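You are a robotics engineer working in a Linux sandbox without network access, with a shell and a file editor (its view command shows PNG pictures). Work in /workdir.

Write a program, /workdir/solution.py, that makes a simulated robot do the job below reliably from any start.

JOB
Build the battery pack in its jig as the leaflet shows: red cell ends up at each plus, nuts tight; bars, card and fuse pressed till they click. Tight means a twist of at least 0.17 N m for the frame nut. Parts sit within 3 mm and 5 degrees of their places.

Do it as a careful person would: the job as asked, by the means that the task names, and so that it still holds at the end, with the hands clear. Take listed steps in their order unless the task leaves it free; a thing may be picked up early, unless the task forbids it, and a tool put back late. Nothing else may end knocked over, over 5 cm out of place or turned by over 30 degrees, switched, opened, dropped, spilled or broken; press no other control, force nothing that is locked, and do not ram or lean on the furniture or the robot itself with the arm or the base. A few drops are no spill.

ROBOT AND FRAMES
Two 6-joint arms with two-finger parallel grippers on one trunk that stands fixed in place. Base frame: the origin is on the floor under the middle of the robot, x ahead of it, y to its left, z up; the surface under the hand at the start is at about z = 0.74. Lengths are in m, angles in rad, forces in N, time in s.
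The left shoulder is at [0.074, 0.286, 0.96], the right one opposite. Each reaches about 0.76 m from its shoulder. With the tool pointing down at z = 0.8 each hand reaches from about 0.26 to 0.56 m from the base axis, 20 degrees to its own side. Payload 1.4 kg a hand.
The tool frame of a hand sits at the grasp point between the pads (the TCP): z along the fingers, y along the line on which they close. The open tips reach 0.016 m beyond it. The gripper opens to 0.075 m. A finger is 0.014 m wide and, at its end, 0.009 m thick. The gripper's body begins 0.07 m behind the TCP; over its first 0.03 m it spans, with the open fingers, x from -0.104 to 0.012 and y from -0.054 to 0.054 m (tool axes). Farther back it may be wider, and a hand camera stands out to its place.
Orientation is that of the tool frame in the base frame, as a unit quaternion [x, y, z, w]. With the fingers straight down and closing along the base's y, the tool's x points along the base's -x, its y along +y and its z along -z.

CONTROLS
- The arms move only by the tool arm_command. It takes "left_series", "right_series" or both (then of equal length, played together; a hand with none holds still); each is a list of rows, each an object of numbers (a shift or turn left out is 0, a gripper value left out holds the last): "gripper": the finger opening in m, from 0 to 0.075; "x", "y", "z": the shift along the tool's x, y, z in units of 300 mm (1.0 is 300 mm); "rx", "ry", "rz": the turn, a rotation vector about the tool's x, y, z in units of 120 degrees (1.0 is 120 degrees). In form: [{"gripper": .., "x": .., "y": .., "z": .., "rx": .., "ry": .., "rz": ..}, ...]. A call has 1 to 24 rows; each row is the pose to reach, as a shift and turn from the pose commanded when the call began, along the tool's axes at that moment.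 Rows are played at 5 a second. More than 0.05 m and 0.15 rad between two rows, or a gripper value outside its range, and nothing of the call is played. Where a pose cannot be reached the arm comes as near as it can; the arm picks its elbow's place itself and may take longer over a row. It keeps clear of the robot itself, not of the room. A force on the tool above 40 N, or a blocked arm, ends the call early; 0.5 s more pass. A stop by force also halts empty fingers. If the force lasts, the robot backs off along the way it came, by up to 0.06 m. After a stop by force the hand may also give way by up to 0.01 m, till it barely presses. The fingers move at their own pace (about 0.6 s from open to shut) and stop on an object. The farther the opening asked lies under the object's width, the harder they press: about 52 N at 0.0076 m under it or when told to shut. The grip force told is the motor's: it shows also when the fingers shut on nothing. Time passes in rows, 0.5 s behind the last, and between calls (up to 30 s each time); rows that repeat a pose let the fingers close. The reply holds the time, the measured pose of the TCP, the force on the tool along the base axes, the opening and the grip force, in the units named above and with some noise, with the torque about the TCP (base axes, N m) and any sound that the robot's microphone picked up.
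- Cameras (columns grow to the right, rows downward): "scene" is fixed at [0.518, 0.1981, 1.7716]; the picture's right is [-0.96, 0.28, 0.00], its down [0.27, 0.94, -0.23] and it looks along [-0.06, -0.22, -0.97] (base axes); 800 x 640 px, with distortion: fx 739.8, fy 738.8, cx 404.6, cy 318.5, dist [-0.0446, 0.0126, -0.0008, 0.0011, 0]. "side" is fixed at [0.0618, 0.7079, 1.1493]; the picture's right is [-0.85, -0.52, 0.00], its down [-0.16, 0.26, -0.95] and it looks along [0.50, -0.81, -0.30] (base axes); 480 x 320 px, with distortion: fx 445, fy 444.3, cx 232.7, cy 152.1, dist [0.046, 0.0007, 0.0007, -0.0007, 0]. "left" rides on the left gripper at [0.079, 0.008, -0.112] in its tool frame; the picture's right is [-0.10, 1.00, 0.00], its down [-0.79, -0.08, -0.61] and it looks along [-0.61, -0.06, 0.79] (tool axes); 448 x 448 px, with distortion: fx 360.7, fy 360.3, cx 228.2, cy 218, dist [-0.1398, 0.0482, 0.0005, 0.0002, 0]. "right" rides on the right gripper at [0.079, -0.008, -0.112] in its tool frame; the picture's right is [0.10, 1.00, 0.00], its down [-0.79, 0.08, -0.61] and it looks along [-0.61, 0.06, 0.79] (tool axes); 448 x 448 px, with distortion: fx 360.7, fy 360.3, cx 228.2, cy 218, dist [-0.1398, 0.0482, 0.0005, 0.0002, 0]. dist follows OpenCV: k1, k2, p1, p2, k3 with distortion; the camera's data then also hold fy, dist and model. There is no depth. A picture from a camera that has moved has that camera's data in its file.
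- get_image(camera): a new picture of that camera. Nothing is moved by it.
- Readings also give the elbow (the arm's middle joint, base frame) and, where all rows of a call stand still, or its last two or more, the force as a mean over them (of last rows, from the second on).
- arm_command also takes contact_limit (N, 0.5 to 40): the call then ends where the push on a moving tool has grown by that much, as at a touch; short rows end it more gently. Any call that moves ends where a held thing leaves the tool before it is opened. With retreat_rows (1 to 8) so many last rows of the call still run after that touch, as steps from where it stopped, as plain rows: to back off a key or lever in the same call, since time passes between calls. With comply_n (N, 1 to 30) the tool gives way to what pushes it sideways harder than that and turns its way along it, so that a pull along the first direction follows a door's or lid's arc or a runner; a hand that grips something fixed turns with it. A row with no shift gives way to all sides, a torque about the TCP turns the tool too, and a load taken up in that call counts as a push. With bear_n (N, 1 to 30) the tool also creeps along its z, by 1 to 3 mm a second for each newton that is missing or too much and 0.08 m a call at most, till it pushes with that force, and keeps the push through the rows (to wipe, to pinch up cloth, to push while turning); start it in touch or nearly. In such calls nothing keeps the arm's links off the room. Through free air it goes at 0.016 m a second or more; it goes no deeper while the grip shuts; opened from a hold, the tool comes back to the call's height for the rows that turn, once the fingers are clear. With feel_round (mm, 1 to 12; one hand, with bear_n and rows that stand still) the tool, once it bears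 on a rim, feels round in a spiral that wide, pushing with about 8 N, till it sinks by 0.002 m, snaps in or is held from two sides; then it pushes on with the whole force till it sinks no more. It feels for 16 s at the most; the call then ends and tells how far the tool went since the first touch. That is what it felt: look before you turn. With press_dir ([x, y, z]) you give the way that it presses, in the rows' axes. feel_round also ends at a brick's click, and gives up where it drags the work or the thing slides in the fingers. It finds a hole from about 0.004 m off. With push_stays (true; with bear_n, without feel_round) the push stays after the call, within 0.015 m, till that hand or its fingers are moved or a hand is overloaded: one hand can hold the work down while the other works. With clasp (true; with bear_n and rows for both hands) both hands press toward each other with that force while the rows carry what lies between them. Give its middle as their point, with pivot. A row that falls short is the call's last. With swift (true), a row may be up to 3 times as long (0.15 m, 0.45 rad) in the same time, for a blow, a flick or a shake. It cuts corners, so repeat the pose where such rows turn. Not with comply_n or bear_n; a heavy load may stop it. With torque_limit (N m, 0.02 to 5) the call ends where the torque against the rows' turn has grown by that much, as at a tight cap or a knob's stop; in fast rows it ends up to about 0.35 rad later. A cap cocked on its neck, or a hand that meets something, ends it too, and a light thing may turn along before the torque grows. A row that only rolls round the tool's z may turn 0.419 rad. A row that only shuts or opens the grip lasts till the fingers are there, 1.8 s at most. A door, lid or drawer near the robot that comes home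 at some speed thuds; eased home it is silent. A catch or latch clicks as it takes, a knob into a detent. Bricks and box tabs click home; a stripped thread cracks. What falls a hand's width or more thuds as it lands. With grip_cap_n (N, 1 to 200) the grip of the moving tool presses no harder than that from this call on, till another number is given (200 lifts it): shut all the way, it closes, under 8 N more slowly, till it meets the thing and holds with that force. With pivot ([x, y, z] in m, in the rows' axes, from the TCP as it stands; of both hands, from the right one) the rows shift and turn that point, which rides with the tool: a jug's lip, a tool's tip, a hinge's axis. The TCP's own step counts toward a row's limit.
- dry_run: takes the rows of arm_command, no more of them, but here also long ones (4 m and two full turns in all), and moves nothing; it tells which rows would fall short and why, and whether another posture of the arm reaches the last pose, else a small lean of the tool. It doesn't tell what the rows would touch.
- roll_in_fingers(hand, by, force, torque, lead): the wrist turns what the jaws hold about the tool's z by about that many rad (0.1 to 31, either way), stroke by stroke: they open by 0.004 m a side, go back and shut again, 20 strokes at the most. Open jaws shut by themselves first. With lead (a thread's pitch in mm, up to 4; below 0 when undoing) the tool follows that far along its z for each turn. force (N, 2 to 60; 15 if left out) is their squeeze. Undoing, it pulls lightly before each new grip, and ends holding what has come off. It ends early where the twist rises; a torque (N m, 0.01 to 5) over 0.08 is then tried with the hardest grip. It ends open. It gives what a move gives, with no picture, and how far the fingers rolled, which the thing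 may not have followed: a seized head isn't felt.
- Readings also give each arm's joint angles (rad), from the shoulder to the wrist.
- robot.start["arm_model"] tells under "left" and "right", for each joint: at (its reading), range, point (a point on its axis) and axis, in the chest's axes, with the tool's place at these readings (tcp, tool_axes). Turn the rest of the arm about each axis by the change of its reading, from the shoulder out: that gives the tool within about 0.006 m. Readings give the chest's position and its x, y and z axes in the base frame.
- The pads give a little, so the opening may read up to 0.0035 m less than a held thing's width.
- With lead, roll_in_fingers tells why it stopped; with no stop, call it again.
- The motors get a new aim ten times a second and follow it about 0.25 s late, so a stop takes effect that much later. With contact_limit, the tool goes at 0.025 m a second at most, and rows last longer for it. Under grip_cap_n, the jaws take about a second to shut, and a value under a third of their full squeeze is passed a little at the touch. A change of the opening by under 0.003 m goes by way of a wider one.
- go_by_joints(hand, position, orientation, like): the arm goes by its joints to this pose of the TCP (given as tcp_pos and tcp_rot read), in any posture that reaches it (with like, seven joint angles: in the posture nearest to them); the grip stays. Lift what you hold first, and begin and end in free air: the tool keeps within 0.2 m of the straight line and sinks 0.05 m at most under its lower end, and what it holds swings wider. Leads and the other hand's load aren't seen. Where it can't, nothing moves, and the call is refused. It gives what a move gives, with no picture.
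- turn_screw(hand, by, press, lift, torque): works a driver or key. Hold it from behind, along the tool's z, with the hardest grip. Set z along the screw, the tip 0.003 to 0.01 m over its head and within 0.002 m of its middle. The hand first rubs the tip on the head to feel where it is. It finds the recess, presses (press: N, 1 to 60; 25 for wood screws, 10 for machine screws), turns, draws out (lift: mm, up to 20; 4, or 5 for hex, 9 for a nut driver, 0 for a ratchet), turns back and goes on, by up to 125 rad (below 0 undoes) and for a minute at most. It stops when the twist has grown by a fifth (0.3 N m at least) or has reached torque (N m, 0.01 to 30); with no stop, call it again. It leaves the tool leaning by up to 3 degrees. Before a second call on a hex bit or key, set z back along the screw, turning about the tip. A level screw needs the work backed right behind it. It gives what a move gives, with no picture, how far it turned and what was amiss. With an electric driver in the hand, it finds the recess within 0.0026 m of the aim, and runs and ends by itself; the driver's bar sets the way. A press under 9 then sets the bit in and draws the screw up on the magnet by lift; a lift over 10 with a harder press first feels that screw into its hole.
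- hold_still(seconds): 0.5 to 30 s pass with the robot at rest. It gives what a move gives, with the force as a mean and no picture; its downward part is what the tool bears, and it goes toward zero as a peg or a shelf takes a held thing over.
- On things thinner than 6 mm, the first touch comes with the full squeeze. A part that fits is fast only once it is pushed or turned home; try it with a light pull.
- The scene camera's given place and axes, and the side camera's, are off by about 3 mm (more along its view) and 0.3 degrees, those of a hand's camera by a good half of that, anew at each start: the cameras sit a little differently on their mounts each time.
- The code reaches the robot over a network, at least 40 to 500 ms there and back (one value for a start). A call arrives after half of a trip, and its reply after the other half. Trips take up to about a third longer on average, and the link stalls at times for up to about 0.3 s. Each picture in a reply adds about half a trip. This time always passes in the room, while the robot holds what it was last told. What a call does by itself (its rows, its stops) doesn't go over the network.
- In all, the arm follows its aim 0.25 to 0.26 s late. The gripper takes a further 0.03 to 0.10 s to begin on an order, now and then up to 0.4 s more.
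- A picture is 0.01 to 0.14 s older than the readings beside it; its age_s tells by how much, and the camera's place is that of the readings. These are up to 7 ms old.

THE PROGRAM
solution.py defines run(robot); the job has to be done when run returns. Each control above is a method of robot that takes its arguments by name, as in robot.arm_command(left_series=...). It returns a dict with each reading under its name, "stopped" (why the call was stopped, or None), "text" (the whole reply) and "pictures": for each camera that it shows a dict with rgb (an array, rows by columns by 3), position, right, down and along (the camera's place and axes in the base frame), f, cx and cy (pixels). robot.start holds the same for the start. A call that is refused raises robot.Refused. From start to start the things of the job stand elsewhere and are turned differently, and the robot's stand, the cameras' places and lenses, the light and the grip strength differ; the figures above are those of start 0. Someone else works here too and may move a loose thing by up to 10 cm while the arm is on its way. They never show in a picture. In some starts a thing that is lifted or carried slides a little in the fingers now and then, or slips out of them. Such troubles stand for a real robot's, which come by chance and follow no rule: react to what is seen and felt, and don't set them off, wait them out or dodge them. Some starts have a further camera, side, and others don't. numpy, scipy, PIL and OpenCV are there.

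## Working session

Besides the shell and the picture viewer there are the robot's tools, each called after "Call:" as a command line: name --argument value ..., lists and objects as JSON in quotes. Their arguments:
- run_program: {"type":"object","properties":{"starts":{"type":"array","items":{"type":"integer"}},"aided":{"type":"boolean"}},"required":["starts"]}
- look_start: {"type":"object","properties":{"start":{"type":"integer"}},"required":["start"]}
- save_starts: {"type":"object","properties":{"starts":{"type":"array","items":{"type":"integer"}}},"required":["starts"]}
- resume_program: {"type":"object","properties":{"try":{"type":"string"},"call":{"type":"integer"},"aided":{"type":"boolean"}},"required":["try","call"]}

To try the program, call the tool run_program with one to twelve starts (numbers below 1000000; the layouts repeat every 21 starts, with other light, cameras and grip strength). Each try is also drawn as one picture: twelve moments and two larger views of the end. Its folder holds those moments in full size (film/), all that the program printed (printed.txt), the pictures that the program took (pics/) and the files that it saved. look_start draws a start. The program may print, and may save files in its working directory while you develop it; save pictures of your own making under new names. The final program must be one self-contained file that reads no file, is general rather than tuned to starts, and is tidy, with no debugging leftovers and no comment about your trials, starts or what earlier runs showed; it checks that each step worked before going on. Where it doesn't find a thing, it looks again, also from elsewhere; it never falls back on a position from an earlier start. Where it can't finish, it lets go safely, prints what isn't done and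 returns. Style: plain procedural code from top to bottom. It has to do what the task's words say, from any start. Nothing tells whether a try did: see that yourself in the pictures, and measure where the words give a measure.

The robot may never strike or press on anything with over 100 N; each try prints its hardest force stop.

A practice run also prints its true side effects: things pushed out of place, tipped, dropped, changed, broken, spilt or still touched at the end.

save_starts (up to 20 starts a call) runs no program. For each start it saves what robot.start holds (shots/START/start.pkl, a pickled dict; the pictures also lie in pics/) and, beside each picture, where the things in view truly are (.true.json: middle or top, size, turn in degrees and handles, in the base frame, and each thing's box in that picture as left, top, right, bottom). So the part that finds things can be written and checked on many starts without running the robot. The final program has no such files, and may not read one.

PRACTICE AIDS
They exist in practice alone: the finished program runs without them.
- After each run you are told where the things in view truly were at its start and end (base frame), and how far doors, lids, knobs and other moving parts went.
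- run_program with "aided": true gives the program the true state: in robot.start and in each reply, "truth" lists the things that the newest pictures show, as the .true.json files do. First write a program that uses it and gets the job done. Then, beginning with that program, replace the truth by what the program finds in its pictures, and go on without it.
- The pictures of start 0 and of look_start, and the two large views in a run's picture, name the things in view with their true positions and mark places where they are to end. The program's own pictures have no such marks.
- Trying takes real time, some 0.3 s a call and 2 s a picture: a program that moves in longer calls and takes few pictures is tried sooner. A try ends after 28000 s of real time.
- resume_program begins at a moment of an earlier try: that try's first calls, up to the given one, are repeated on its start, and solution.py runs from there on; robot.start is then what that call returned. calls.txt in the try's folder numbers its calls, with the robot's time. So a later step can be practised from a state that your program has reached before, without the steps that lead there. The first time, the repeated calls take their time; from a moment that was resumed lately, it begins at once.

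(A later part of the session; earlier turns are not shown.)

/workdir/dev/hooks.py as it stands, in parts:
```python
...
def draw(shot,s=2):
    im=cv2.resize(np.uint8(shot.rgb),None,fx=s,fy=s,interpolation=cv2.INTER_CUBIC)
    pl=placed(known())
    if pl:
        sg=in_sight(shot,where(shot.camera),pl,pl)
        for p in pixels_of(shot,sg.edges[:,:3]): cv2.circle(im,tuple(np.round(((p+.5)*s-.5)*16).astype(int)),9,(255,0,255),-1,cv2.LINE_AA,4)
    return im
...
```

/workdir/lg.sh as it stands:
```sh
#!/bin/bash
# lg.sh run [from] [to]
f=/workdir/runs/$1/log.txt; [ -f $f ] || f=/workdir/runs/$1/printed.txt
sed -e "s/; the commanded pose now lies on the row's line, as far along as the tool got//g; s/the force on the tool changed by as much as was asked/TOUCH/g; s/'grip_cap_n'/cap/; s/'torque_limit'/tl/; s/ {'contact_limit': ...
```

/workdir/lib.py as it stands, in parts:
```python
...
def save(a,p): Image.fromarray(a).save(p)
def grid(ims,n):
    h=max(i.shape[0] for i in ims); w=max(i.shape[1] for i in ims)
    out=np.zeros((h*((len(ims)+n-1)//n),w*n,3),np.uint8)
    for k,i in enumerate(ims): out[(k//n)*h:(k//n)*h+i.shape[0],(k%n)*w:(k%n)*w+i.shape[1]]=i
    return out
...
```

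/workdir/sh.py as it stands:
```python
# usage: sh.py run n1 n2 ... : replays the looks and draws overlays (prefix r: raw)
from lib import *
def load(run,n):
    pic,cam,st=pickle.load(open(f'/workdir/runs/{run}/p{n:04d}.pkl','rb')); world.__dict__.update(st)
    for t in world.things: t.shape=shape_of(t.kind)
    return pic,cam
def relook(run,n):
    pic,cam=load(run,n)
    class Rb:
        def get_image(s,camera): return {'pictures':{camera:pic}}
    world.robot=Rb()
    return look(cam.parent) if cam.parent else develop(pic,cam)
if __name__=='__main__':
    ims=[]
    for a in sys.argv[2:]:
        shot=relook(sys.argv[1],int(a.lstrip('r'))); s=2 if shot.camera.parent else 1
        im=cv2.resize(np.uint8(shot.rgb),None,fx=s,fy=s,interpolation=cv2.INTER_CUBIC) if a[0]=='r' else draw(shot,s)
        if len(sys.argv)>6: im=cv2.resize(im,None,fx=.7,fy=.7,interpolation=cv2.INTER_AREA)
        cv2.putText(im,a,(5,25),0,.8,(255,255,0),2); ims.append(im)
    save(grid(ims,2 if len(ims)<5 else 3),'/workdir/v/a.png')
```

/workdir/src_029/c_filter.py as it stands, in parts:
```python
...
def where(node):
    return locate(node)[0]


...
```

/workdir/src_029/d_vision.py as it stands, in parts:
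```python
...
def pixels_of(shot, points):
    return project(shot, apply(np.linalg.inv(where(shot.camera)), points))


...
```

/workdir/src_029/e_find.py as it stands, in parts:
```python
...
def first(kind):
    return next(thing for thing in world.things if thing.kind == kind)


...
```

```bash
cd /workdir; for k in 126 134; do n=$(grep -n "SEAT card" runs/029_start$k/log.txt | cut -d: -f1); tail -n +$n runs/029_start$k/log.txt | sed 's/np.float64//g; s/ arm_ / /' | cut -c1-170 | head -75; echo =========; done
```

```text
SEAT card 52 real 3398
PICK w29 to holder lean 0.28 fuse right at[462.4 -268.5 739.9] cost 14.5 legs 1 pitch -5/85 pad[-5.2 0.0 22.0]
  975 t1692 r n13 d[94.4 -134.9 -6.2] got[93.7 -134.5 -5.4] F[3.5 0.5 0.9] gap42.3  
  976 look r hand [-0.1 -1.3 -0.0 -0.0 -0.1 0.2] 
  977 t1694 r n4 d[1.2 0.4 -21.6] got[1.8 0.2 -20.2] F[-0.8 -0.5 0.2] gap42.3  
  978 look r hand [0.1 -0.1 -0.2 -0.1 -0.0 0.0] 
  979 t1696 r n4 d[-0.4 0.2 -21.5] got[0.2 0.6 -22.1] F[-0.9 -0.1 0.5] gap42.3  
  980 t1697 r n3 d[-0.0 0.0 0.0] got[0.1 0.0 -0.3] F[-1.1 0.2 1.8] gap27.7  
  981 t1698 r n4 d[-0.1 -0.3 40.0] got[-1.9 -0.4 35.8] F[1.1 -0.3 -1.7] gap27.7  
  982 t1701 r n23 d[-80.6 222.0 15.9] got[1.6 -0.9 97.6] F[3.6 1.1 0.3] gap27.7   right hand out of reach, approached as far as the arm can: row 4 (row 4: joint 4 at its 
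    AIM [-0.7 0.0] 12
  983 look r hand [-0.1 -0.2 0.3 -0.1 -0.2 -0.0] fuse 0.93/0.86[0.1 -0.0 -0.0 -0.1 -0.0 -0.1]
  984 t1707 r n24 d[-77.0 206.2 -87.7] got[-52.4 149.5 -47.1] F[12.1 -23.2 18.7] gap27.8   heard: pop, pop
  985 t1708 r n3 d[-0.3 16.5 -10.9] got[-9.7 -2.3 8.2] F[0.5 0.2 1.5] gap27.7  stopped in row 3 (right hand): the arm was blocked (hand on something outside); the command
TROUBLE the right arm was stopped: stopped in row 3 (right hand): the arm was blocked (hand on something outside); the commanded pose is now the measured one
CLEAR HANDS
  986 t1709 r n3 d[0.2 -0.4 25.1] got[1.2 5.1 18.9] F[1.3 0.7 -1.7] gap27.7   stops so far: 1
TROUBLE there is no room to put the fuse down
  987 t1711 r n3 d[0.2 -0.4 25.1] got[0.5 0.2 24.1] F[0.2 -0.1 -0.9] gap27.7   stops so far: 1
TROUBLE there is no room to put the fuse down
  988 t1716 r n24 d[-0.3 1.0 -71.4] got[-0.3 0.6 -46.9] F[0.9 0.9 -1.6] gap27.7 {'contact_limit': 5} stopped in row 20 (right hand): the force on the tool changed by as m
LOSE fuse [427.8 -122.9 826.0]
  989 t1717 r n3 d[-0.0 -0.0 0.0] got[-0.2 -0.4 0.3] F[1.1 0.4 -1.6] gap34.3   stops so far: 1
  990 t1718 r n4 d[0.3 -0.6 40.1] got[0.7 -0.8 37.0] F[0.3 -0.7 -1.8] gap34.3   stops so far: 1
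  992 t1723 r n18 d[-222.1 -397.9 99.6] got[-219.3 -398.7 100.7] F[1.8 -1.1 0.5] gap34.3   stops so far: 1
   search fuse 1.25 None [((1.09), '[551.6 -379.4 741.8]', (1.0)), ((1.03), '[405.6 -31.4 751.1]', (0.0))]
   search fuse 1 True [((1.09), '[551.6 -379.4 741.8]', (1.0)), ((1.03), '[405.6 -31.4 751.0]', (0.0))]
PICK w29 to holder lean 0.00 fuse right at[552.0 -379.4 741.8] cost 5.5 legs 1 pitch 45/45 pad[-5.2 0.0 26.0]
  995 t1732 r n12 d[337.7 135.1 -174.6] got[335.0 138.0 -169.3] F[-1.2 0.1 0.6] gap42.4   stops so far: 1
  996 look r hand [0.2 -2.0 0.0 0.2 0.1 0.2] fuse 0.59/0.93[0.1 0.0 0.4 0.0 3.3 0.1]
  997 t1734 r n4 d[4.6 -0.9 -23.7] got[8.2 -0.3 -22.6] F[-2.7 0.2 -0.6] gap42.4   stops so far: 1
  998 t1735 r n2 d[-3.6 -1.1 -1.2] got[-3.4 -0.7 -2.1] F[1.4 0.8 -0.3] gap42.4   stops so far: 1
  999 look r hand [0.6 0.8 -0.2 -0.2 0.1 -0.1] 
  1000 t1737 r n3 d[0.5 -1.2 -18.8] got[0.2 -1.1 -18.2] F[0.7 -0.2 0.7] gap42.4   stops so far: 1
  1001 t1738 r n3 d[-0.0 -0.0 -0.0] got[0.4 -0.3 -0.3] F[-2.3 1.1 1.0] gap0.1   stops so far: 1
  1002 t1740 r n3 d[0.0 0.0 0.0] got[-0.4 -0.3 -0.2] F[-0.2 0.2 0.2] gap43.3   stops so far: 1
LOSE fuse [552.1 -379.4 742.1]
TROUBLE the fingers missed the fuse
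CLEAR HANDS
  1003 t1741 r n4 d[-0.2 -0.1 40.0] got[-0.2 0.2 37.1] F[0.4 -0.5 -1.1] gap43.3   stops so far: 1
  1005 t1745 r n12 d[-341.8 -134.3 174.6] got[-340.6 -134.6 176.9] F[0.1 -1.4 -0.3] gap43.3   stops so far: 1
   search fuse 1.25 None [((1.09), '[551.6 -379.4 741.7]', (1.0)), ((1.05), '[405.6 -31.4 751.0]', (0.0))]
   search fuse 1 True [((1.09), '[551.6 -379.4 741.7]', (1.0)), ((1.05), '[405.6 -31.4 751.0]', (0.0))]
PICK w29 to holder lean 0.00 fuse right at[552.0 -379.4 741.7] cost 5.9 legs 1 pitch 55/55 pad[-3.0 0.0 26.0]
  1008 t1755 r n13 d[341.4 134.4 -178.2] got[339.1 132.7 -179.4] F[0.6 0.0 1.5] gap43.3   stops so far: 1
  1009 look r hand [-0.1 -1.4 -0.6 0.0 -0.1 0.1] fuse 0.45/0.92[1.0 -0.0 0.2 -0.1 -0.3 0.1]
  1010 t1756 r n3 d[3.7 3.1 -19.0] got[3.4 4.5 -20.8] F[-1.9 0.3 1.4] gap43.3   stops so far: 1
  1011 look r hand [0.0 -0.7 -0.7 0.0 -0.1 0.2] fuse 0.55/0.61[4.3 1.5 -0.2 0.4 1.2 -0.2]
  1012 t1758 r n3 d[5.7 0.4 -18.4] got[7.8 -0.2 -17.8] F[-1.4 -0.5 0.5] gap43.3   stops so far: 1
  1013 t1759 r n2 d[-2.0 0.2 -0.6] got[-1.4 0.4 -0.7] F[-2.8 0.6 0.6] gap43.3   stops so far: 1
  1014 t1761 r n3 d[-0.0 -0.0 -0.0] got[1.0 -1.0 0.5] F[-1.6 0.5 0.2] gap0.1   stops so far: 1
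  1015 t1762 r n3 d[0.0 0.0 -0.0] got[0.1 0.3 0.1] F[0.4 0.1 0.0] gap42.5   stops so far: 1
LOSE fuse [557.3 -377.9 741.7]
TROUBLE the fingers missed the fuse
CLEAR HANDS
  1016 t1764 r n4 d[-0.1 -0.1 40.0] got[-1.3 1.0 39.0] F[0.0 -0.8 -2.5] gap42.5   stops so far: 1
  1018 t1768 r n13 d[-348.3 -136.9 176.3] got[-344.8 -136.1 179.8] F[-1.0 1.6 -1.4] gap42.5   stops so far: 1
   search fuse 1.25 None [((1.1), '[551.6 -379.4 741.7]', (1.0)), ((1.06), '[405.6 -31.4 751.0]', (0.0))]
   search fuse 1 True [((1.1), '[551.6 -379.4 741.7]', (1.0)), ((1.06), '[405.6 -31.4 751.0]', (0.0))]
PICK w29 to holder lean -0.28 fuse right at[552.0 -379.4 741.7] cost 10.0 legs 1 pitch 25/25 pad[-3.0 0.0 22.0]
  1021 t1777 r n12 d[339.5 133.5 -176.7] got[334.7 134.0 -175.9] F[-4.7 0.4 0.8] gap42.5   stops so far: 1
  1022 look r hand [0.8 -1.3 -0.4 -0.0 0.1 0.1] fuse!! 0.19/0.96
LOSE fuse [552.0 -379.4 741.7]
TROUBLE the fuse is not where it was
CLEAR HANDS
  1023 t1779 r n4 d[-0.2 -0.1 40.0] got[1.8 -0.4 36.6] F[-2.6 0.4 -0.7] gap42.5   stops so far: 1
  1025 t1782 r n12 d[-339.4 -134.6 135.8] got[-337.8 -138.5 135.9] F[1.1 -0.1 0.3] gap42.5   stops so far: 1
   search fuse 1.25 None [((1.13), '[394.8 17.6 751.0]', (0.0)), ((1.1), '[551.6 -379.4 741.7]', (1.0))]
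   search fuse 1 True [((1.13), '[394.8 17.6 751.0]', (0.0)), ((1.1), '[551.6 -379.4 741.7]', (1.0))]
PICK w29 to node lean -0.00 fuse right at[393.6 17.3 751.0] cost 19.9 legs 2 pitch 0/0 pad[5.2 -0.0 26.0]
  1028 t1798 r n24 d[184.6 557.5 -136.1] got[209.1 581.2 -114.4] F[-1.5 -1.2 0.3] gap42.5   right hand out of reach, approached as far as the arm can: row 22 (row 22: joi
  1029 t1799 r n2 d[3.7 5.3 -37.1] got[3.6 2.5 -37.8] F[-3.5 -3.3 0.6] gap42.5   stops so far: 1
  1030 look r hand [-1.6 0.4 -1.4 0.1 -0.3 -0.1] 
   search fuse 1.05 None []
  1031 t1804 r n7 d[-27.3 -26.4 -42.9] got[-25.2 -29.2 -45.4] F[1.1 2.2 0.1] gap42.5   stops so far: 1
=========
SEAT card 88 real 2755
PICK w29 to card rack lean -0.28 fuse right at[385.6 -272.4 746.2] cost 28.1 legs 1 pitch -25/65 pad[7.6 -0.0 22.0]
  717 t1315 l n24 d[40.3 615.5 130.9] got[36.8 614.9 130.0] F[2.6 1.1 0.7] gap0.0  
  718 t1318 l n11 d[-138.2 58.4 14.3] got[-138.8 58.2 14.0] F[0.9 2.6 0.6] gap0.0  
  719 t1321 r n10 d[183.9 220.8 -175.4] got[183.3 221.4 -175.5] F[0.9 -0.4 0.5] gap35.4  
  720 look r hand [-0.9 0.8 -1.0 -0.2 0.1 -0.1] fuse 0.70/0.82[-0.0 0.4 -0.5 -0.2 0.0 -0.0]
  721 t1323 r n4 d[-0.5 1.3 -20.6] got[-1.1 2.5 -19.7] F[-0.9 1.2 1.1] gap35.4  
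  722 look r hand [-1.0 0.8 -0.9 -0.2 0.1 -0.1] 
  723 t1326 r n4 d[-0.1 0.1 -21.1] got[-0.6 0.9 -20.9] F[-0.8 -0.4 1.2] gap35.4  
  724 t1327 r n2 d[0.7 -0.8 0.0] got[0.7 0.2 -0.3] F[-1.7 0.3 0.2] gap35.4  
  725 t1328 r n2 d[0.0 -1.0 0.3] got[0.9 -0.8 0.2] F[-1.2 -0.1 -0.1] gap35.4  
  726 t1329 r n2 d[-0.9 -0.2 0.1] got[-1.9 -0.3 -0.6] F[0.7 -0.3 -0.5] gap35.4  
  727 t1330 r n3 d[-0.0 -0.0 -0.0] got[0.2 -0.2 0.2] F[-1.2 -0.1 0.2] gap27.5  
  728 t1332 r n4 d[-0.0 -0.0 40.1] got[0.9 -0.8 38.0] F[-0.1 0.0 -0.7] gap27.5  
PUT fuse [450.8 -406.9 748.1]
  729 t1338 r n23 d[59.1 -107.4 7.2] got[58.5 -105.7 10.5] F[0.8 0.0 1.3] gap27.5  
    AIM [-0.7 0.0] 12
  730 look r hand [0.3 1.1 0.4 -0.3 0.1 0.1] fuse 0.96/0.94[-0.1 -0.0 -1.9 0.0 -0.3 0.0]
  731 t1340 r n3 d[0.2 -3.0 -14.7] got[0.8 -2.7 -15.0] F[0.4 0.2 2.1] gap27.5  
  732 look r hand [-0.2 0.6 -0.0 -0.3 0.0 0.0] fuse 0.90/0.93[-0.0 -0.0 -0.1 -0.0 0.0 -0.0]
  733 t1342 r n2 d[-0.5 -0.8 -2.3] got[-0.5 -2.9 -3.5] F[0.3 -0.3 1.2] gap27.5  
  734 t1343 r n2 d[-0.1 2.2 1.1] got[-1.0 2.3 -0.2] F[2.0 -1.0 -0.8] gap27.5  
  735 t1344 r n2 d[0.8 0.0 1.3] got[0.7 0.1 0.6] F[0.9 -1.0 -2.6] gap27.5  
  736 t1346 r n9 d[0.0 -0.1 -11.1] got[2.3 -0.7 -6.9] F[-1.5 0.4 1.7] gap27.5 {'contact_limit': 5} 
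      lower fuse [-1.8 0.1 13.9] -> [0.7 -0.9 7.1][-0.3 15.5 -0.0]
  737 look r hand [-0.0 -1.5 -0.5 0.2 -0.1 0.2] fuse 0.91/0.89[-0.1 -0.0 -0.0 -0.0 0.1 -0.0]
      in? False fuse out 8.1 [0.5 -2.5 7.5][-0.2 15.3 -0.3]
  738 t1348 r n2 d[-0.0 -0.0 12.7] got[-0.9 -0.8 9.6] F[1.0 -0.7 -2.1] gap27.5  
    AIM [-2.0 0.0] 12.0
  739 look r hand [0.8 1.1 -0.2 -0.3 0.2 -0.2] fuse 0.90/0.93[-0.0 -0.0 -0.0 -0.0 0.1 -0.0]
  740 t1350 r n2 d[-1.6 1.7 0.5] got[0.1 1.8 1.6] F[2.2 -1.6 -2.5] gap27.5  
  741 t1352 r n2 d[-1.6 -0.0 -1.2] got[-2.3 0.0 -1.7] F[0.3 -0.6 -0.2] gap27.5  
  742 look r hand [-0.4 -0.4 -0.4 -0.0 -0.1 -0.1] fuse 0.94/0.94[-0.0 -0.0 -0.0 -0.0 0.1 -0.0]
  743 t1353 r n2 d[0.8 0.3 -2.6] got[-0.3 0.1 -2.7] F[-0.2 0.2 1.3] gap27.5  
  744 t1354 r n2 d[1.0 0.3 0.1] got[2.2 0.4 0.9] F[-1.3 0.0 0.6] gap27.5  
  745 t1356 r n2 d[-1.0 -0.2 -0.8] got[-0.6 0.0 -1.0] F[-0.2 0.7 -0.8] gap27.5  
  746 t1357 r n9 d[0.0 -0.1 -11.6] got[-0.1 0.6 -3.8] F[0.0 -0.1 0.5] gap27.5 {'contact_limit': 5} stopped in row 5 (right hand): the force on the tool changed by as much
  747 t1359 r n7 d[0.0 -0.1 -7.9] got[1.1 -0.7 0.0] F[-0.3 0.1 -0.6] gap27.5 {'contact_limit': 7} stopped in row 4 (right hand): the force on the tool changed by as much 
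      lower fuse [-2.5 0.1 14.3] -> [-1.4 0.0 10.6][-0.2 15.8 0.1]
  748 look r hand [-0.3 -0.1 -0.3 -0.1 0.0 0.1] fuse 0.86/0.93[-0.1 -0.0 0.0 0.0 0.1 0.0]
      in? False fuse out 11.7 [-1.4 -0.0 11.0][-0.1 15.8 0.1]
  749 t1361 r n2 d[-0.0 -0.0 9.2] got[-1.5 1.2 7.8] F[0.0 -0.4 -1.5] gap27.5  
    AIM [0.6 0.0] 12.0
  750 look r hand [0.2 -0.4 -0.5 -0.0 0.1 0.0] fuse 0.95/0.94[-0.0 0.0 -0.0 -0.0 0.1 -0.0]
  751 t1363 r n2 d[3.4 -0.8 -2.0] got[3.3 -1.1 -1.5] F[-2.3 0.5 0.2] gap27.5  
  752 look r hand [-0.6 -0.1 -0.6 -0.2 -0.1 -0.1] fuse 0.94/0.93[0.0 0.0 -0.0 -0.0 0.0 -0.0]
  753 t1365 r n2 d[0.3 0.2 -3.8] got[1.0 0.3 -4.6] F[-2.3 -0.2 1.1] gap27.5  
  754 t1366 r n2 d[-0.7 -0.1 0.8] got[-0.3 -0.9 0.3] F[0.4 -0.8 -1.1] gap27.5  
  755 t1367 r n2 d[-0.4 0.9 0.5] got[-1.7 0.5 -0.1] F[1.0 -0.6 0.1] gap27.5  
  756 t1368 r n2 d[1.1 0.3 0.4] got[0.9 0.8 0.4] F[0.7 -0.6 -0.2] gap27.5  
  757 t1370 r n9 d[0.0 -0.1 -11.7] got[1.3 -0.2 -7.9] F[-1.2 -0.7 2.8] gap27.5 {'contact_limit': 5} stopped in row 9 (right hand): the force on the tool changed by as muc
  758 t1372 r n4 d[-0.0 -0.1 -3.9] got[-0.1 -0.1 -0.3] F[-2.2 1.0 2.5] gap27.5 {'contact_limit': 5} stopped in row 4 (right hand): the force on the tool changed by as muc
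      lower fuse [-0.6 0.4 14.5] -> [0.8 0.1 6.4][-0.4 15.9 0.0]
  759 look r hand [-0.4 -0.1 -0.6 -0.1 -0.1 0.1] fuse 0.88/0.90[-0.0 -0.0 0.0 -0.0 0.1 -0.0]
      in? True fuse out 7.8 [0.7 0.1 7.1][-0.2 15.8 0.1]
  760 t1374 r n3 d[0.0 0.0 -0.0] got[0.3 -0.4 -0.5] F[0.2 0.0 1.1] gap34.8  
  761 t1376 r n3 d[-0.0 0.0 24.8] got[-0.2 0.5 23.9] F[0.0 -0.6 -1.4] gap34.8  
  762 look r hand [0.7 0.0 -0.3 -0.0 0.1 0.1] fuse 0.77/0.94[-0.8 1.1 -0.1 -0.1 -1.3 -0.2]
PICK w8 to holder lean -0.28 fuse right at[451.6 -408.0 748.0] cost 10.3 legs 1 pitch 5/5 pad[0.0 0.0 29.0]
  764 t1381 r n17 d[9.5 -2.3 17.9] got[8.9 -2.4 21.1] F[-1.4 0.6 1.3] gap21.5  
  765 look r hand [-0.9 0.6 -0.0 -0.2 -0.0 0.0] fuse 0.66/0.82[1.0 -0.1 0.3 -0.0 1.4 -0.4]
  766 t1383 r n4 d[-2.2 0.5 -23.8] got[-2.7 0.9 -24.9] F[0.6 -0.3 1.2] gap21.5  
  767 look r hand [-0.1 0.7 -0.4 -0.1 0.1 -0.1] 
  768 t1385 r n3 d[0.2 -0.3 -19.2] got[-0.0 1.0 -20.0] F[-1.9 0.5 0.3] gap21.5  
  769 t1386 r n2 d[0.3 -1.1 0.7] got[0.6 -0.7 0.0] F[-1.6 0.6 0.5] gap21.5  
  770 t1388 r n3 d[-0.0 -0.0 -0.0] got[-0.3 -0.6 0.1] F[0.1 0.2 0.7] gap7.7  
  771 t1389 r n4 d[-0.1 0.1 39.9] got[-0.5 0.9 36.1] F[0.0 -0.6 -1.3] gap7.7  
  772 t1395 r n24 d[-110.9 281.2 80.4] got[-109.2 279.6 80.2] F[1.9 -0.1 1.2] gap7.4  
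  773 t1398 r n12 d[-51.0 52.1 -75.8] got[-52.3 53.2 -74.0] F[0.9 -1.2 0.9] gap7.4  
    AIM [-0.7 0.0] 12
  774 look r hand [0.7 1.2 -0.6 -0.1 -0.1 0.1] holder 0.68/0.71[0.6 0.1 -0.1 -0.1 0.1 0.1] red bar 0.59/0.87[-0.2 0.3 -0.4 0.0 -0.1 0.1] fuse 0.75/0.76[0.3 -0.5 -0.6 0.9 
  775 t1401 r n3 d[0.4 2.7 -15.4] got[2.0 3.2 -15.6] F[-0.4 -0.8 0.9] gap7.4  
  776 t1402 r n2 d[-1.8 -0.6 0.3] got[-2.0 -1.0 -0.9] F[1.4 1.8 -1.2] gap7.4  
  777 look r hand [1.4 1.5 -0.3 -0.3 0.3 0.0] fuse 0.65/0.72[-0.1 -0.0 -0.1 0.3 0.1 0.2]
  778 t1404 r n2 d[1.8 2.3 -1.0] got[2.6 3.6 0.5] F[-1.2 -1.7 0.0] gap7.4  
=========
```

```bash
cd /workdir; export OMP_NUM_THREADS=1; grep -h "out of reach" runs/029_start*/log.txt | sed 's/.*gap[0-9.]*//' | cut -c1-260 | sed 's/row [0-9]*/row N/g; s/stops so far.*//' | sort | uniq -c | sort -rn | head -20; grep -c "out of reach" runs/029_start*/log.txt; cat > sc.py <<'E'
# scene crops: sc.py run:n[:x,y,size] ...
from sh import *
ims=[]
for a in sys.argv[1:]:
    run,n,*rest=a.split(':'); run=run if '_' in run else f'{os.environ.get("B","029")}_start{run}'
    if n=='last':
        for f in sorted(glob.glob(f'/workdir/runs/{run}/p*.pkl'))[::-1]:
            pic,cam=load(run,int(f[-8:-4]))
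            if cam.parent is None: n=int(f[-8:-4]); break
    shot=relook(run,int(n)); x,y,size=map(int,rest[0].split(',')) if rest else (*where(first('jig'))[:2,3]+(40,-30),280)
    s=max(2,round(520/size)); p=np.clip(pixels_of(shot,np.array([[x,y,760.]]))[0],size/2,np.array(shot.rgb.shape[1::-1])-size/2); x,y=np.int32((p-size/2)*s)
    raw=cv2.resize(np.uint8(shot.rgb),None,fx=s,fy=s,interpolation=cv2.INTER_CUBIC); ov=draw(shot,s)
    im=np.vstack([i[y:y+size*s,x:x+size*s] for i in (raw,ov)]).copy(); cv2.putText(im,f'{run} {n}',(5,25),0,.8,(255,255,0),2); ims.append(im)
save(grid(ims,3),'/workdir/v/a.png')
E
python sc.py 126:993:420,-80,170 134:last:330,-120,170 143:last:520,20,170
```

```text
      1  {'bear_n': 20, 'press_dir': [0.9183619434930299, -0.013361974612795218, 0.3955158636238886], 'feel_round': 3}  right hand out of reach, approached as far as the arm can: row N (row N: the arm would meet the robot's body; short by 0.0 m and 0.0 rad) the righ
      1  {'bear_n': 20, 'press_dir': [0.9104719249631645, -0.012484636561264608, 0.41338239888001554], 'feel_round': 3} stopped in row N (right hand): it sank and bears again, or is held from two sides; the commanded pose is now the measured one right hand out of rea
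      1  {'bear_n': 20, 'press_dir': [0.9011850918969339, -0.015062616034326322, 0.433172653500793], 'feel_round': 3} stopped in row N (right hand): it sank and bears again, or is held from two sides; the commanded pose is now the measured one right hand out of reach
      1  {'bear_n': 20, 'press_dir': [0.8869040066438111, -0.0028135863927696613, 0.4619451988393905], 'feel_round': 3}  right hand out of reach, approached as far as the arm can: row N (row N: the arm would meet the robot's body; short by 0.0 m and 0.0 rad) the rig
      1    right hand out of reach, approached as far as the arm can: row N (row N: the arm can't take that pose from this posture; short by 0.01 m and 0.017 rad) 
      1    right hand out of reach, approached as far as the arm can: row N (row N: joint 6 at its end (1 is at the shoulder); short by 0.003 m and 0.035 rad)
      1    right hand out of reach, approached as far as the arm can: row N (row N: joint 6 at its end (1 is at the shoulder); short by 0.003 m and 0.017 rad)
      1    right hand out of reach, approached as far as the arm can: row N (row N: joint 4 at its end (1 is at the shoulder); short by 0.017 m and 0.087 rad) 
      1    right hand out of reach, approached as far as the arm can: row N (row N: joint 4 at its end (1 is at the shoulder); short by 0.012 m and 0.017 rad)
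runs/029_start126/log.txt:2
runs/029_start127/log.txt:1
runs/029_start128/log.txt:2
runs/029_start130/log.txt:0
runs/029_start131/log.txt:0
runs/029_start133/log.txt:0
runs/029_start134/log.txt:0
runs/029_start135/log.txt:2
runs/029_start137/log.txt:1
runs/029_start139/log.txt:1
runs/029_start140/log.txt:0
runs/029_start143/log.txt:0
```

View /workdir/v/a.png

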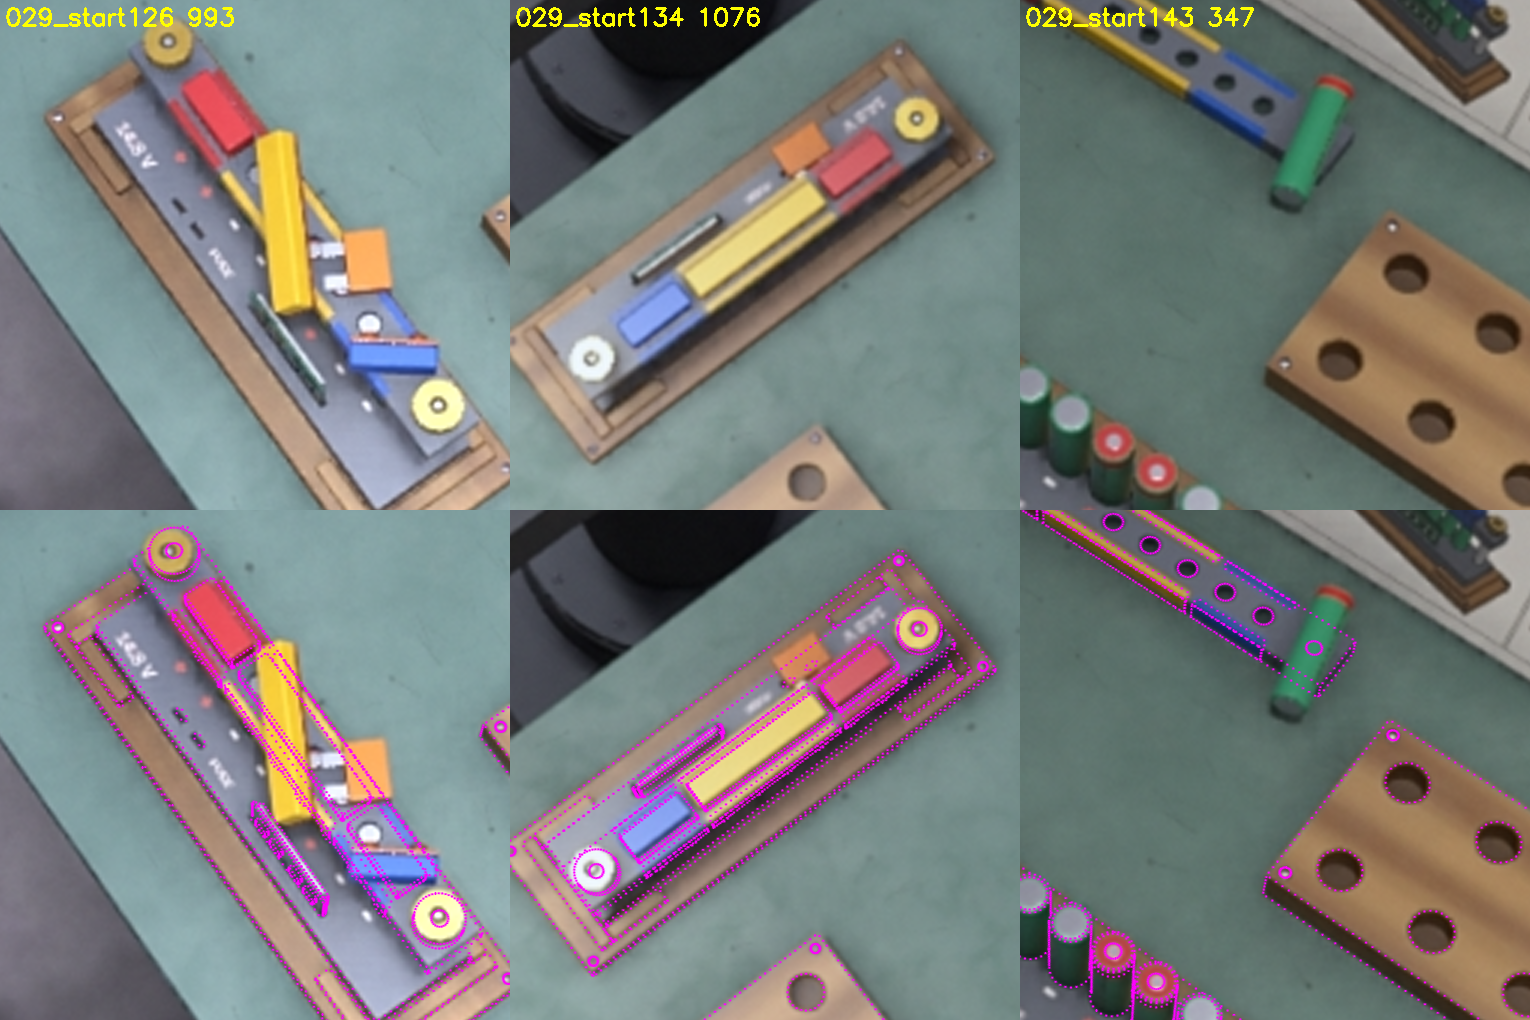

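```bash
cd /workdir; ./lg.sh 029_start134 774 860 | cut -c1-170
```

```text
  774 look r hand [0.7 1.2 -0.6 -0.1 -0.1 0.1] holder 0.68/0.71[0.6 0.1 -0.1 -0.1 0.1 0.1] red bar 0.59/0.87[-0.2 0.3 -0.4 0 -0.1 0.1] fuse 0.75/0.76[0.3 -0.5 -0.6 0.9 -0
  775 t1401 r n3 d[0.4 2.7 -15.4] got[2.0 3.2 -15.6] F[-0.4 -0.8 0.9] gap7.4  
  776 t1402 r n2 d[-1.8 -0.6 0.3] got[-2.0 -1.0 -0.9] F[1.4 1.8 -1.2] gap7.4  
  777 look r hand [1.4 1.5 -0.3 -0.3 0.3 0] fuse 0.65/0.72[-0.1 0 -0.1 0.3 0.1 0.2]
  778 t1404 r n2 d[1.8 2.3 -1.0] got[2.6 3.6 0.5] F[-1.2 -1.7 0] gap7.4  
  779 t1406 r n2 d[-0.8 -1.3 -1.4] got[-0.6 -1.0 -1.4] F[-0.1 0 0.7] gap7.4  
  780 t1408 r n10 d[0 0 -11.9] got[0.0 -0.6 -4.6] F[-1.4 -2.1 -0.7] gap7.4 TOUCH TOUCH
  781 t1409 r n6 d[0 0 -7.3] got[0.1 0.1 -0.8] F[-0.9 0.4 2.1] gap7.4 {'contact_limit': 7} TOUCH TOUCH
  782 t1411 r n6 d[0 0 -6.5] got[0.1 -0.2 -0.3] F[-0.3 -0.2 0.7] gap7.4 TOUCH TOUCH
      lower fuse [0.6 0.4 14.6] -> [0.8 -0.6 8.9][-0.3 -16.1 0]
  783 look r hand [-0.4 1.5 -0.8 -0.2 -0.1 -0.3] fuse 0.65/0.72[0 -0.1 0 0 0.1 0.1]
      in? False fuse out 9.9 [-1.2 -0.1 9.2][-0.3 -15.8 0.5]
  784 t1413 r n2 d[0.1 -0.1 11.0] got[1.6 1.0 10.2] F[-0.2 0.6 -1.5] gap7.4  
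    AIM [-2.0 0] 12.0
  785 look r hand [0.1 1.0 0.1 0 0.1 -0.1] fuse 0.70/0.73[0 0 0 0.1 0.1 0.1]
  786 t1415 r n2 d[-0.7 -0.9 -1.8] got[0.6 -0.3 -0.6] F[-1.0 0 0.9] gap7.4  
  787 t1416 r n2 d[-1.3 -0.6 -1.2] got[-1.6 -1.6 -1.1] F[0.0 0.7 0.8] gap7.4  
  788 look r hand [0.2 0.3 -0.4 0 0.1 0] fuse 0.58/0.74[0 0 0 0 0 0.1]
  789 t1418 r n2 d[0.7 1.4 -3.0] got[1.2 0.8 -2.6] F[-1.4 -0.5 0.6] gap7.4  
  790 t1419 r n2 d[-0.6 0.7 -0.3] got[0.3 1.2 -0.7] F[-0.6 0.2 0.5] gap7.4  
  791 t1420 r n2 d[-1.0 -0.5 0.4] got[-1.1 -0.6 -0.4] F[0.3 0.6 0.7] gap7.4  
  792 t1422 r n9 d[0 0 -11.1] got[0.6 1.3 -1.8] F[-0.2 -1.8 0.8] gap7.4 TOUCH TOUCH
  793 t1424 r n8 d[0 0 -9.3] got[1.0 -0.7 -2.3] F[-0.3 1.0 0.5] gap7.4 {'contact_limit': 7} TOUCH TOUCH
  794 t1426 r n6 d[0 0 -7.0] got[-0.2 0.1 -0.2] F[0.2 1.4 0.4] gap7.4 {'contact_limit': 7} TOUCH TOUCH
      lower fuse [-1.2 -0.3 13.8] -> [0.5 0.4 9.5][-0.2 -16.6 0.2]
  795 look r hand [0.5 1.4 -0.5 -0.1 0 -0.1] fuse 0.63/0.72[0 0 0 0 0 0.1]
      in? False fuse out 10.2 [-1.1 -0.2 9.5][-0.3 -16.4 0.4]
  796 t1428 r n2 d[0.1 -0.1 10.7] got[0.6 -0.3 9.9] F[0.8 -0.5 -1.7] gap7.4  
    AIM [0.6 0] 12.0
  797 look r hand [0.2 0.9 0 0 0.1 -0.1] fuse 0.65/0.74[0 0 0 0 0 0]
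  798 t1430 r n2 d[3.2 0.5 -1.9] got[3.7 1.6 -0.2] F[-1.2 -0.9 1.2] gap7.4  
  799 t1431 r n2 d[-0.7 -0.9 -1.7] got[-0.5 -0.5 -1.5] F[-0.5 -0.9 0.7] gap7.4  
  800 look r hand [0.1 0.4 -0.3 0 -0.1 0] fuse 0.68/0.74[0 0 0 0 0.1 0.1]
  801 t1433 r n2 d[0.5 -0.1 -2.8] got[0.8 0.2 -2.8] F[-1.3 -1.4 1.3] gap7.4  
  802 t1434 r n2 d[-0.5 -0.6 -0.1] got[-1.5 -1.0 -1.0] F[1.4 0.8 0.1] gap7.4  
  803 t1435 r n2 d[1.0 0.4 0.9] got[0.9 -0.3 -0.2] F[-0.6 0.4 -1.1] gap7.4  
  804 t1436 r n2 d[0.2 0.8 1.2] got[0.3 1.6 1.1] F[1.9 2.1 -0.8] gap7.4  
  805 t1437 r n2 d[-0.2 -0.8 0.1] got[-0.1 -0.1 0.1] F[0.4 1.5 -0.7] gap7.4  
  806 t1439 r n10 d[0 0 -11.9] got[0.9 -0.4 -1.9] F[-0.4 0.8 2.0] gap7.4 TOUCH TOUCH
  807 t1441 r n8 d[0 0 -10.0] got[-0.2 0.1 -0.2] F[-0.6 0.1 2.7] gap7.4 TOUCH TOUCH
      lower fuse [1.6 0.7 14.6] -> [2.5 0.5 12.6][0.2 -16.4 0]
  808 look r hand [0.2 1.0 -0.3 -0.2 0 0] fuse 0.71/0.71[0 0 0.1 0.1 0 0]
      in? False fuse out 13.3 [1.2 0.2 12.6][0.3 -16.2 0.1]
  809 t1443 r n2 d[0.0 -0.1 7.9] got[1.3 0.5 6.2] F[0.0 -0.3 -1.1] gap7.4  
    AIM [-0.7 1.2] 12.3
  810 look r hand [0.5 1.2 -0.2 -0.2 0 0] fuse 0.71/0.73[0 0 0.1 0.1 0 0.1]
  811 t1445 r n2 d[-0.9 0.9 -1.3] got[0 1.3 0] F[0.4 0 0.3] gap7.4  
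  812 look r hand [0 0.1 0 0 -0.1 0] fuse 0.74/0.73[0 0 0.1 0.1 0 0]
  813 t1447 r n2 d[-1.1 -0.2 -3.8] got[-0.7 -0.2 -3.9] F[-0.9 -0.9 1.1] gap7.4  
  814 t1449 r n10 d[0 0 -12.0] got[-0.1 0 -3.9] F[-0.2 0.5 -0.7] gap7.4 TOUCH TOUCH
  815 t1450 r n7 d[0 0 -8.1] got[0.4 -0.8 -1.1] F[-0.4 0.5 1.2] gap7.4 {'contact_limit': 7} TOUCH TOUCH
  816 t1452 r n6 d[0 0 -7.0] got[-0.1 0.1 -0.1] F[-0.2 0.7 0.8] gap7.4 {'contact_limit': 7} TOUCH TOUCH
      lower fuse [0.4 1.1 14.8] -> [0.7 0.1 9.7][-0.4 -15.9 0.6]
  817 look r hand [0.1 1.2 -0.4 -0.1 0 -0.2] fuse 0.62/0.72[0 -0.1 0 0 0 0]
      in? False fuse out 10.5 [-0.8 0.1 9.7][-0.5 -15.7 0.9]
  818 t1454 r n2 d[0.1 -0.1 10.8] got[0.6 1.0 8.6] F[0.4 0.4 -1.8] gap7.4  
    AIM [-0.7 -1.2] 12.3
  819 look r hand [0.8 1.0 -0.2 -0.1 0.1 0] fuse 0.68/0.74[0 0 0 0 0 0]
  820 t1456 r n2 d[1.1 -1.5 -0.8] got[2.2 -0.5 0.1] F[-0.2 0.6 -1.2] gap7.4  
  821 t1457 r n2 d[-1.1 -0.8 -0.8] got[-1.4 -1.0 -0.5] F[1.4 1.1 -0.3] gap7.4  
  822 look r hand [0.2 1.2 -0.4 -0.2 0.1 -0.1] fuse 0.63/0.73[0 0 0 0 0 0]
  823 t1459 r n2 d[1.9 0.6 -2.8] got[2.8 0.5 -2.3] F[0.2 0.5 1.3] gap7.4  
  824 t1460 r n2 d[-1.2 -0.3 -0.7] got[-1.7 -0.3 -1.0] F[0.4 0.4 0.1] gap7.4  
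  825 t1462 r n2 d[0.5 0 0.3] got[0.0 -1.0 -0.4] F[1.2 1.3 -0.9] gap7.4  
  826 t1463 r n2 d[0.2 0.8 0.7] got[0.3 0.6 0.9] F[1.0 0 -1.3] gap7.4  
  827 t1465 r n10 d[0 0 -12.5] got[0.6 0.3 -2.5] F[-1.7 -1.9 1.1] gap7.4 TOUCH TOUCH
  828 t1466 r n8 d[0 0 -10.0] got[0.8 0.5 -0.5] F[-0.3 1.6 1.8] gap7.4 {'contact_limit': 7} TOUCH TOUCH
      lower fuse [0.2 -1.6 15.1] -> [1.7 -0.7 12.2][0.4 -16.4 -0.2]
  829 look r hand [0.1 1.0 -0.9 0 0 0] fuse 0.68/0.72[0 0 0 0 0 0]
      in? False fuse out 13.5 [0.3 -0.7 12.8][0.4 -16.3 -0.2]
  830 t1468 r n2 d[0.1 0 7.9] got[0.9 1.6 6.3] F[0.5 0.2 -1.0] gap7.4  
    AIM [-3.3 0] 12.5
  831 look r hand [0.7 1.0 0 0 0.1 -0.1] holder 0.70/0.61[-0.4 0.4 0 0 0 0] fuse 0.68/0.74[0 0 0 0 0 0]
  832 t1470 r n2 d[-3.0 0.2 -0.9] got[-1.4 -0.4 0.5] F[0.1 -1.1 -0.8] gap7.4  
  833 t1471 r n2 d[-1.5 0.6 -1.5] got[-1.3 0.8 -0.6] F[-0.7 -1.8 1.1] gap7.4  
  834 look r hand [0.3 0.4 -0.3 0 0.1 0.1] fuse 0.63/0.74[0 0 0 0 0 0]
  835 t1474 r n2 d[0.1 0.4 -3.6] got[0.1 1.1 -4.8] F[-2.1 -3.7 1.3] gap7.4  
  836 t1475 r n2 d[0 -0.8 1.3] got[-0.1 -0.2 0.5] F[1.9 1.1 -0.6] gap7.4  
  837 t1476 r n2 d[0.1 -0.6 0.8] got[0.1 -1.2 0.3] F[1.4 2.3 0] gap7.4  
  838 t1477 r n2 d[-0.1 0.5 0.5] got[0.1 -0.1 0.9] F[0.5 1.6 -0.8] gap7.4  
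  839 t1478 r n2 d[-0.2 0.6 -0.4] got[-0.1 -0.1 -0.1] F[0.6 2.1 -0.7] gap7.4  
  840 t1480 r n10 d[0 0 -12.8] got[0.6 0.5 -2.2] F[-0.2 0 1.9] gap7.4 TOUCH TOUCH
  841 t1481 r n9 d[0 0 -10.6] got[0.5 -0.2 -0.1] F[-0.2 0.4 2.1] gap7.4 TOUCH TOUCH
      lower fuse [-2.3 -0.8 15.4] -> [-1.0 -0.5 13.2][0.3 -16.5 0]
  842 look r hand [-0.2 1.6 -0.5 -0.2 -0.1 -0.2] fuse 0.67/0.72[0 0 0 0 0 0]
      in? False fuse out 13.9 [-3.1 -0.2 13.2][0.3 -16.3 0.3]
  843 t1484 r n2 d[0.1 0 7.9] got[-0.1 -0.3 6.8] F[0.3 0.3 -1.8] gap7.4  
    AIM [1.9 0] 12.9
  844 look r hand [0.6 0.8 0.1 -0.1 0 0] fuse 0.65/0.75[0 0 0 -0.1 0 0]
  845 t1486 r n2 d[6.8 1.4 -1.5] got[7.8 2.5 -0.7] F[-1.6 -1.3 0.5] gap7.4  
  846 t1487 r n2 d[-1.1 -1.0 -0.7] got[-0.7 -0.6 -0.3] F[0.6 0 -0.2] gap7.4  
  847 look r hand [-0.3 0.7 -0.4 0 0 0] fuse 0.71/0.73[0 0 0.1 0 0 0]
  848 t1489 r n2 d[0.5 -0.7 -3.1] got[-0.5 -1.0 -3.6] F[-0.8 -0.3 0.9] gap7.4  
  849 t1490 r n2 d[0.8 0.1 0.4] got[0.6 -0.3 -0.4] F[0.7 1.8 -0.1] gap7.4  
  850 t1491 r n2 d[0.2 0.5 0.9] got[0.2 0.5 0.1] F[0.9 0.1 -0.8] gap7.4  
  851 t1493 r n10 d[0 0 -11.9] got[0.9 1.1 -1.4] F[0.5 0.8 1.6] gap7.4 TOUCH TOUCH
  852 t1494 r n9 d[0 0 -10.5] got[0.7 -0.5 0] F[0.4 0.2 2.4] gap7.4 TOUCH TOUCH
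      lower fuse [2.7 -0.2 14.6] -> [4.6 0.5 13.3][0.0 -16.4 -0.1]
  853 look r hand [0.1 1.4 -0.4 -0.2 0 -0.1] fuse 0.74/0.72[0 0 0.1 0 0 0]
      in? False fuse out 14.0 [2.9 0.5 13.4][0.0 -16.2 0]
  854 t1496 r n2 d[0.0 -0.1 7.9] got[1.0 0.3 6.2] F[0.0 0.1 -2.4] gap7.4  
    AIM [-2.0 1.2] 13.0
  855 look r hand [0.4 0.9 -0.2 -0.1 0.1 -0.1] fuse 0.68/0.73[0 0 0 0 0 0]
  856 t1499 r n2 d[-4.1 0.9 -1.3] got[-3.3 0.8 -0.7] F[1.2 2.2 -1.1] gap7.4  
  857 t1500 r n2 d[-0.9 0.1 -0.7] got[-1.5 -0.6 -1.1] F[1.6 1.7 -0.4] gap7.4  
      SLID fuse 6.0
  858 look r hand [0.6 0.3 -0.1 0 0.2 0.1] fuse 0.83/0.73[0 -5.3 12.2 2.8 -0.2 0.2]
  859 t1502 r n3 d[4.1 8.1 -14.0] got[2.7 2.8 -9.5] F[-6.2 -1.2 12.9] gap7.4  
TROUBLE the right hand is held up
CLEAR HANDS
  860 t1503 r n3 d[0.1 -0.2 25.0] got[2.8 5.0 21.0] F[-0.9 -0.1 -1.6] gap7.4  
TROUBLE there is no room to put the fuse down
```

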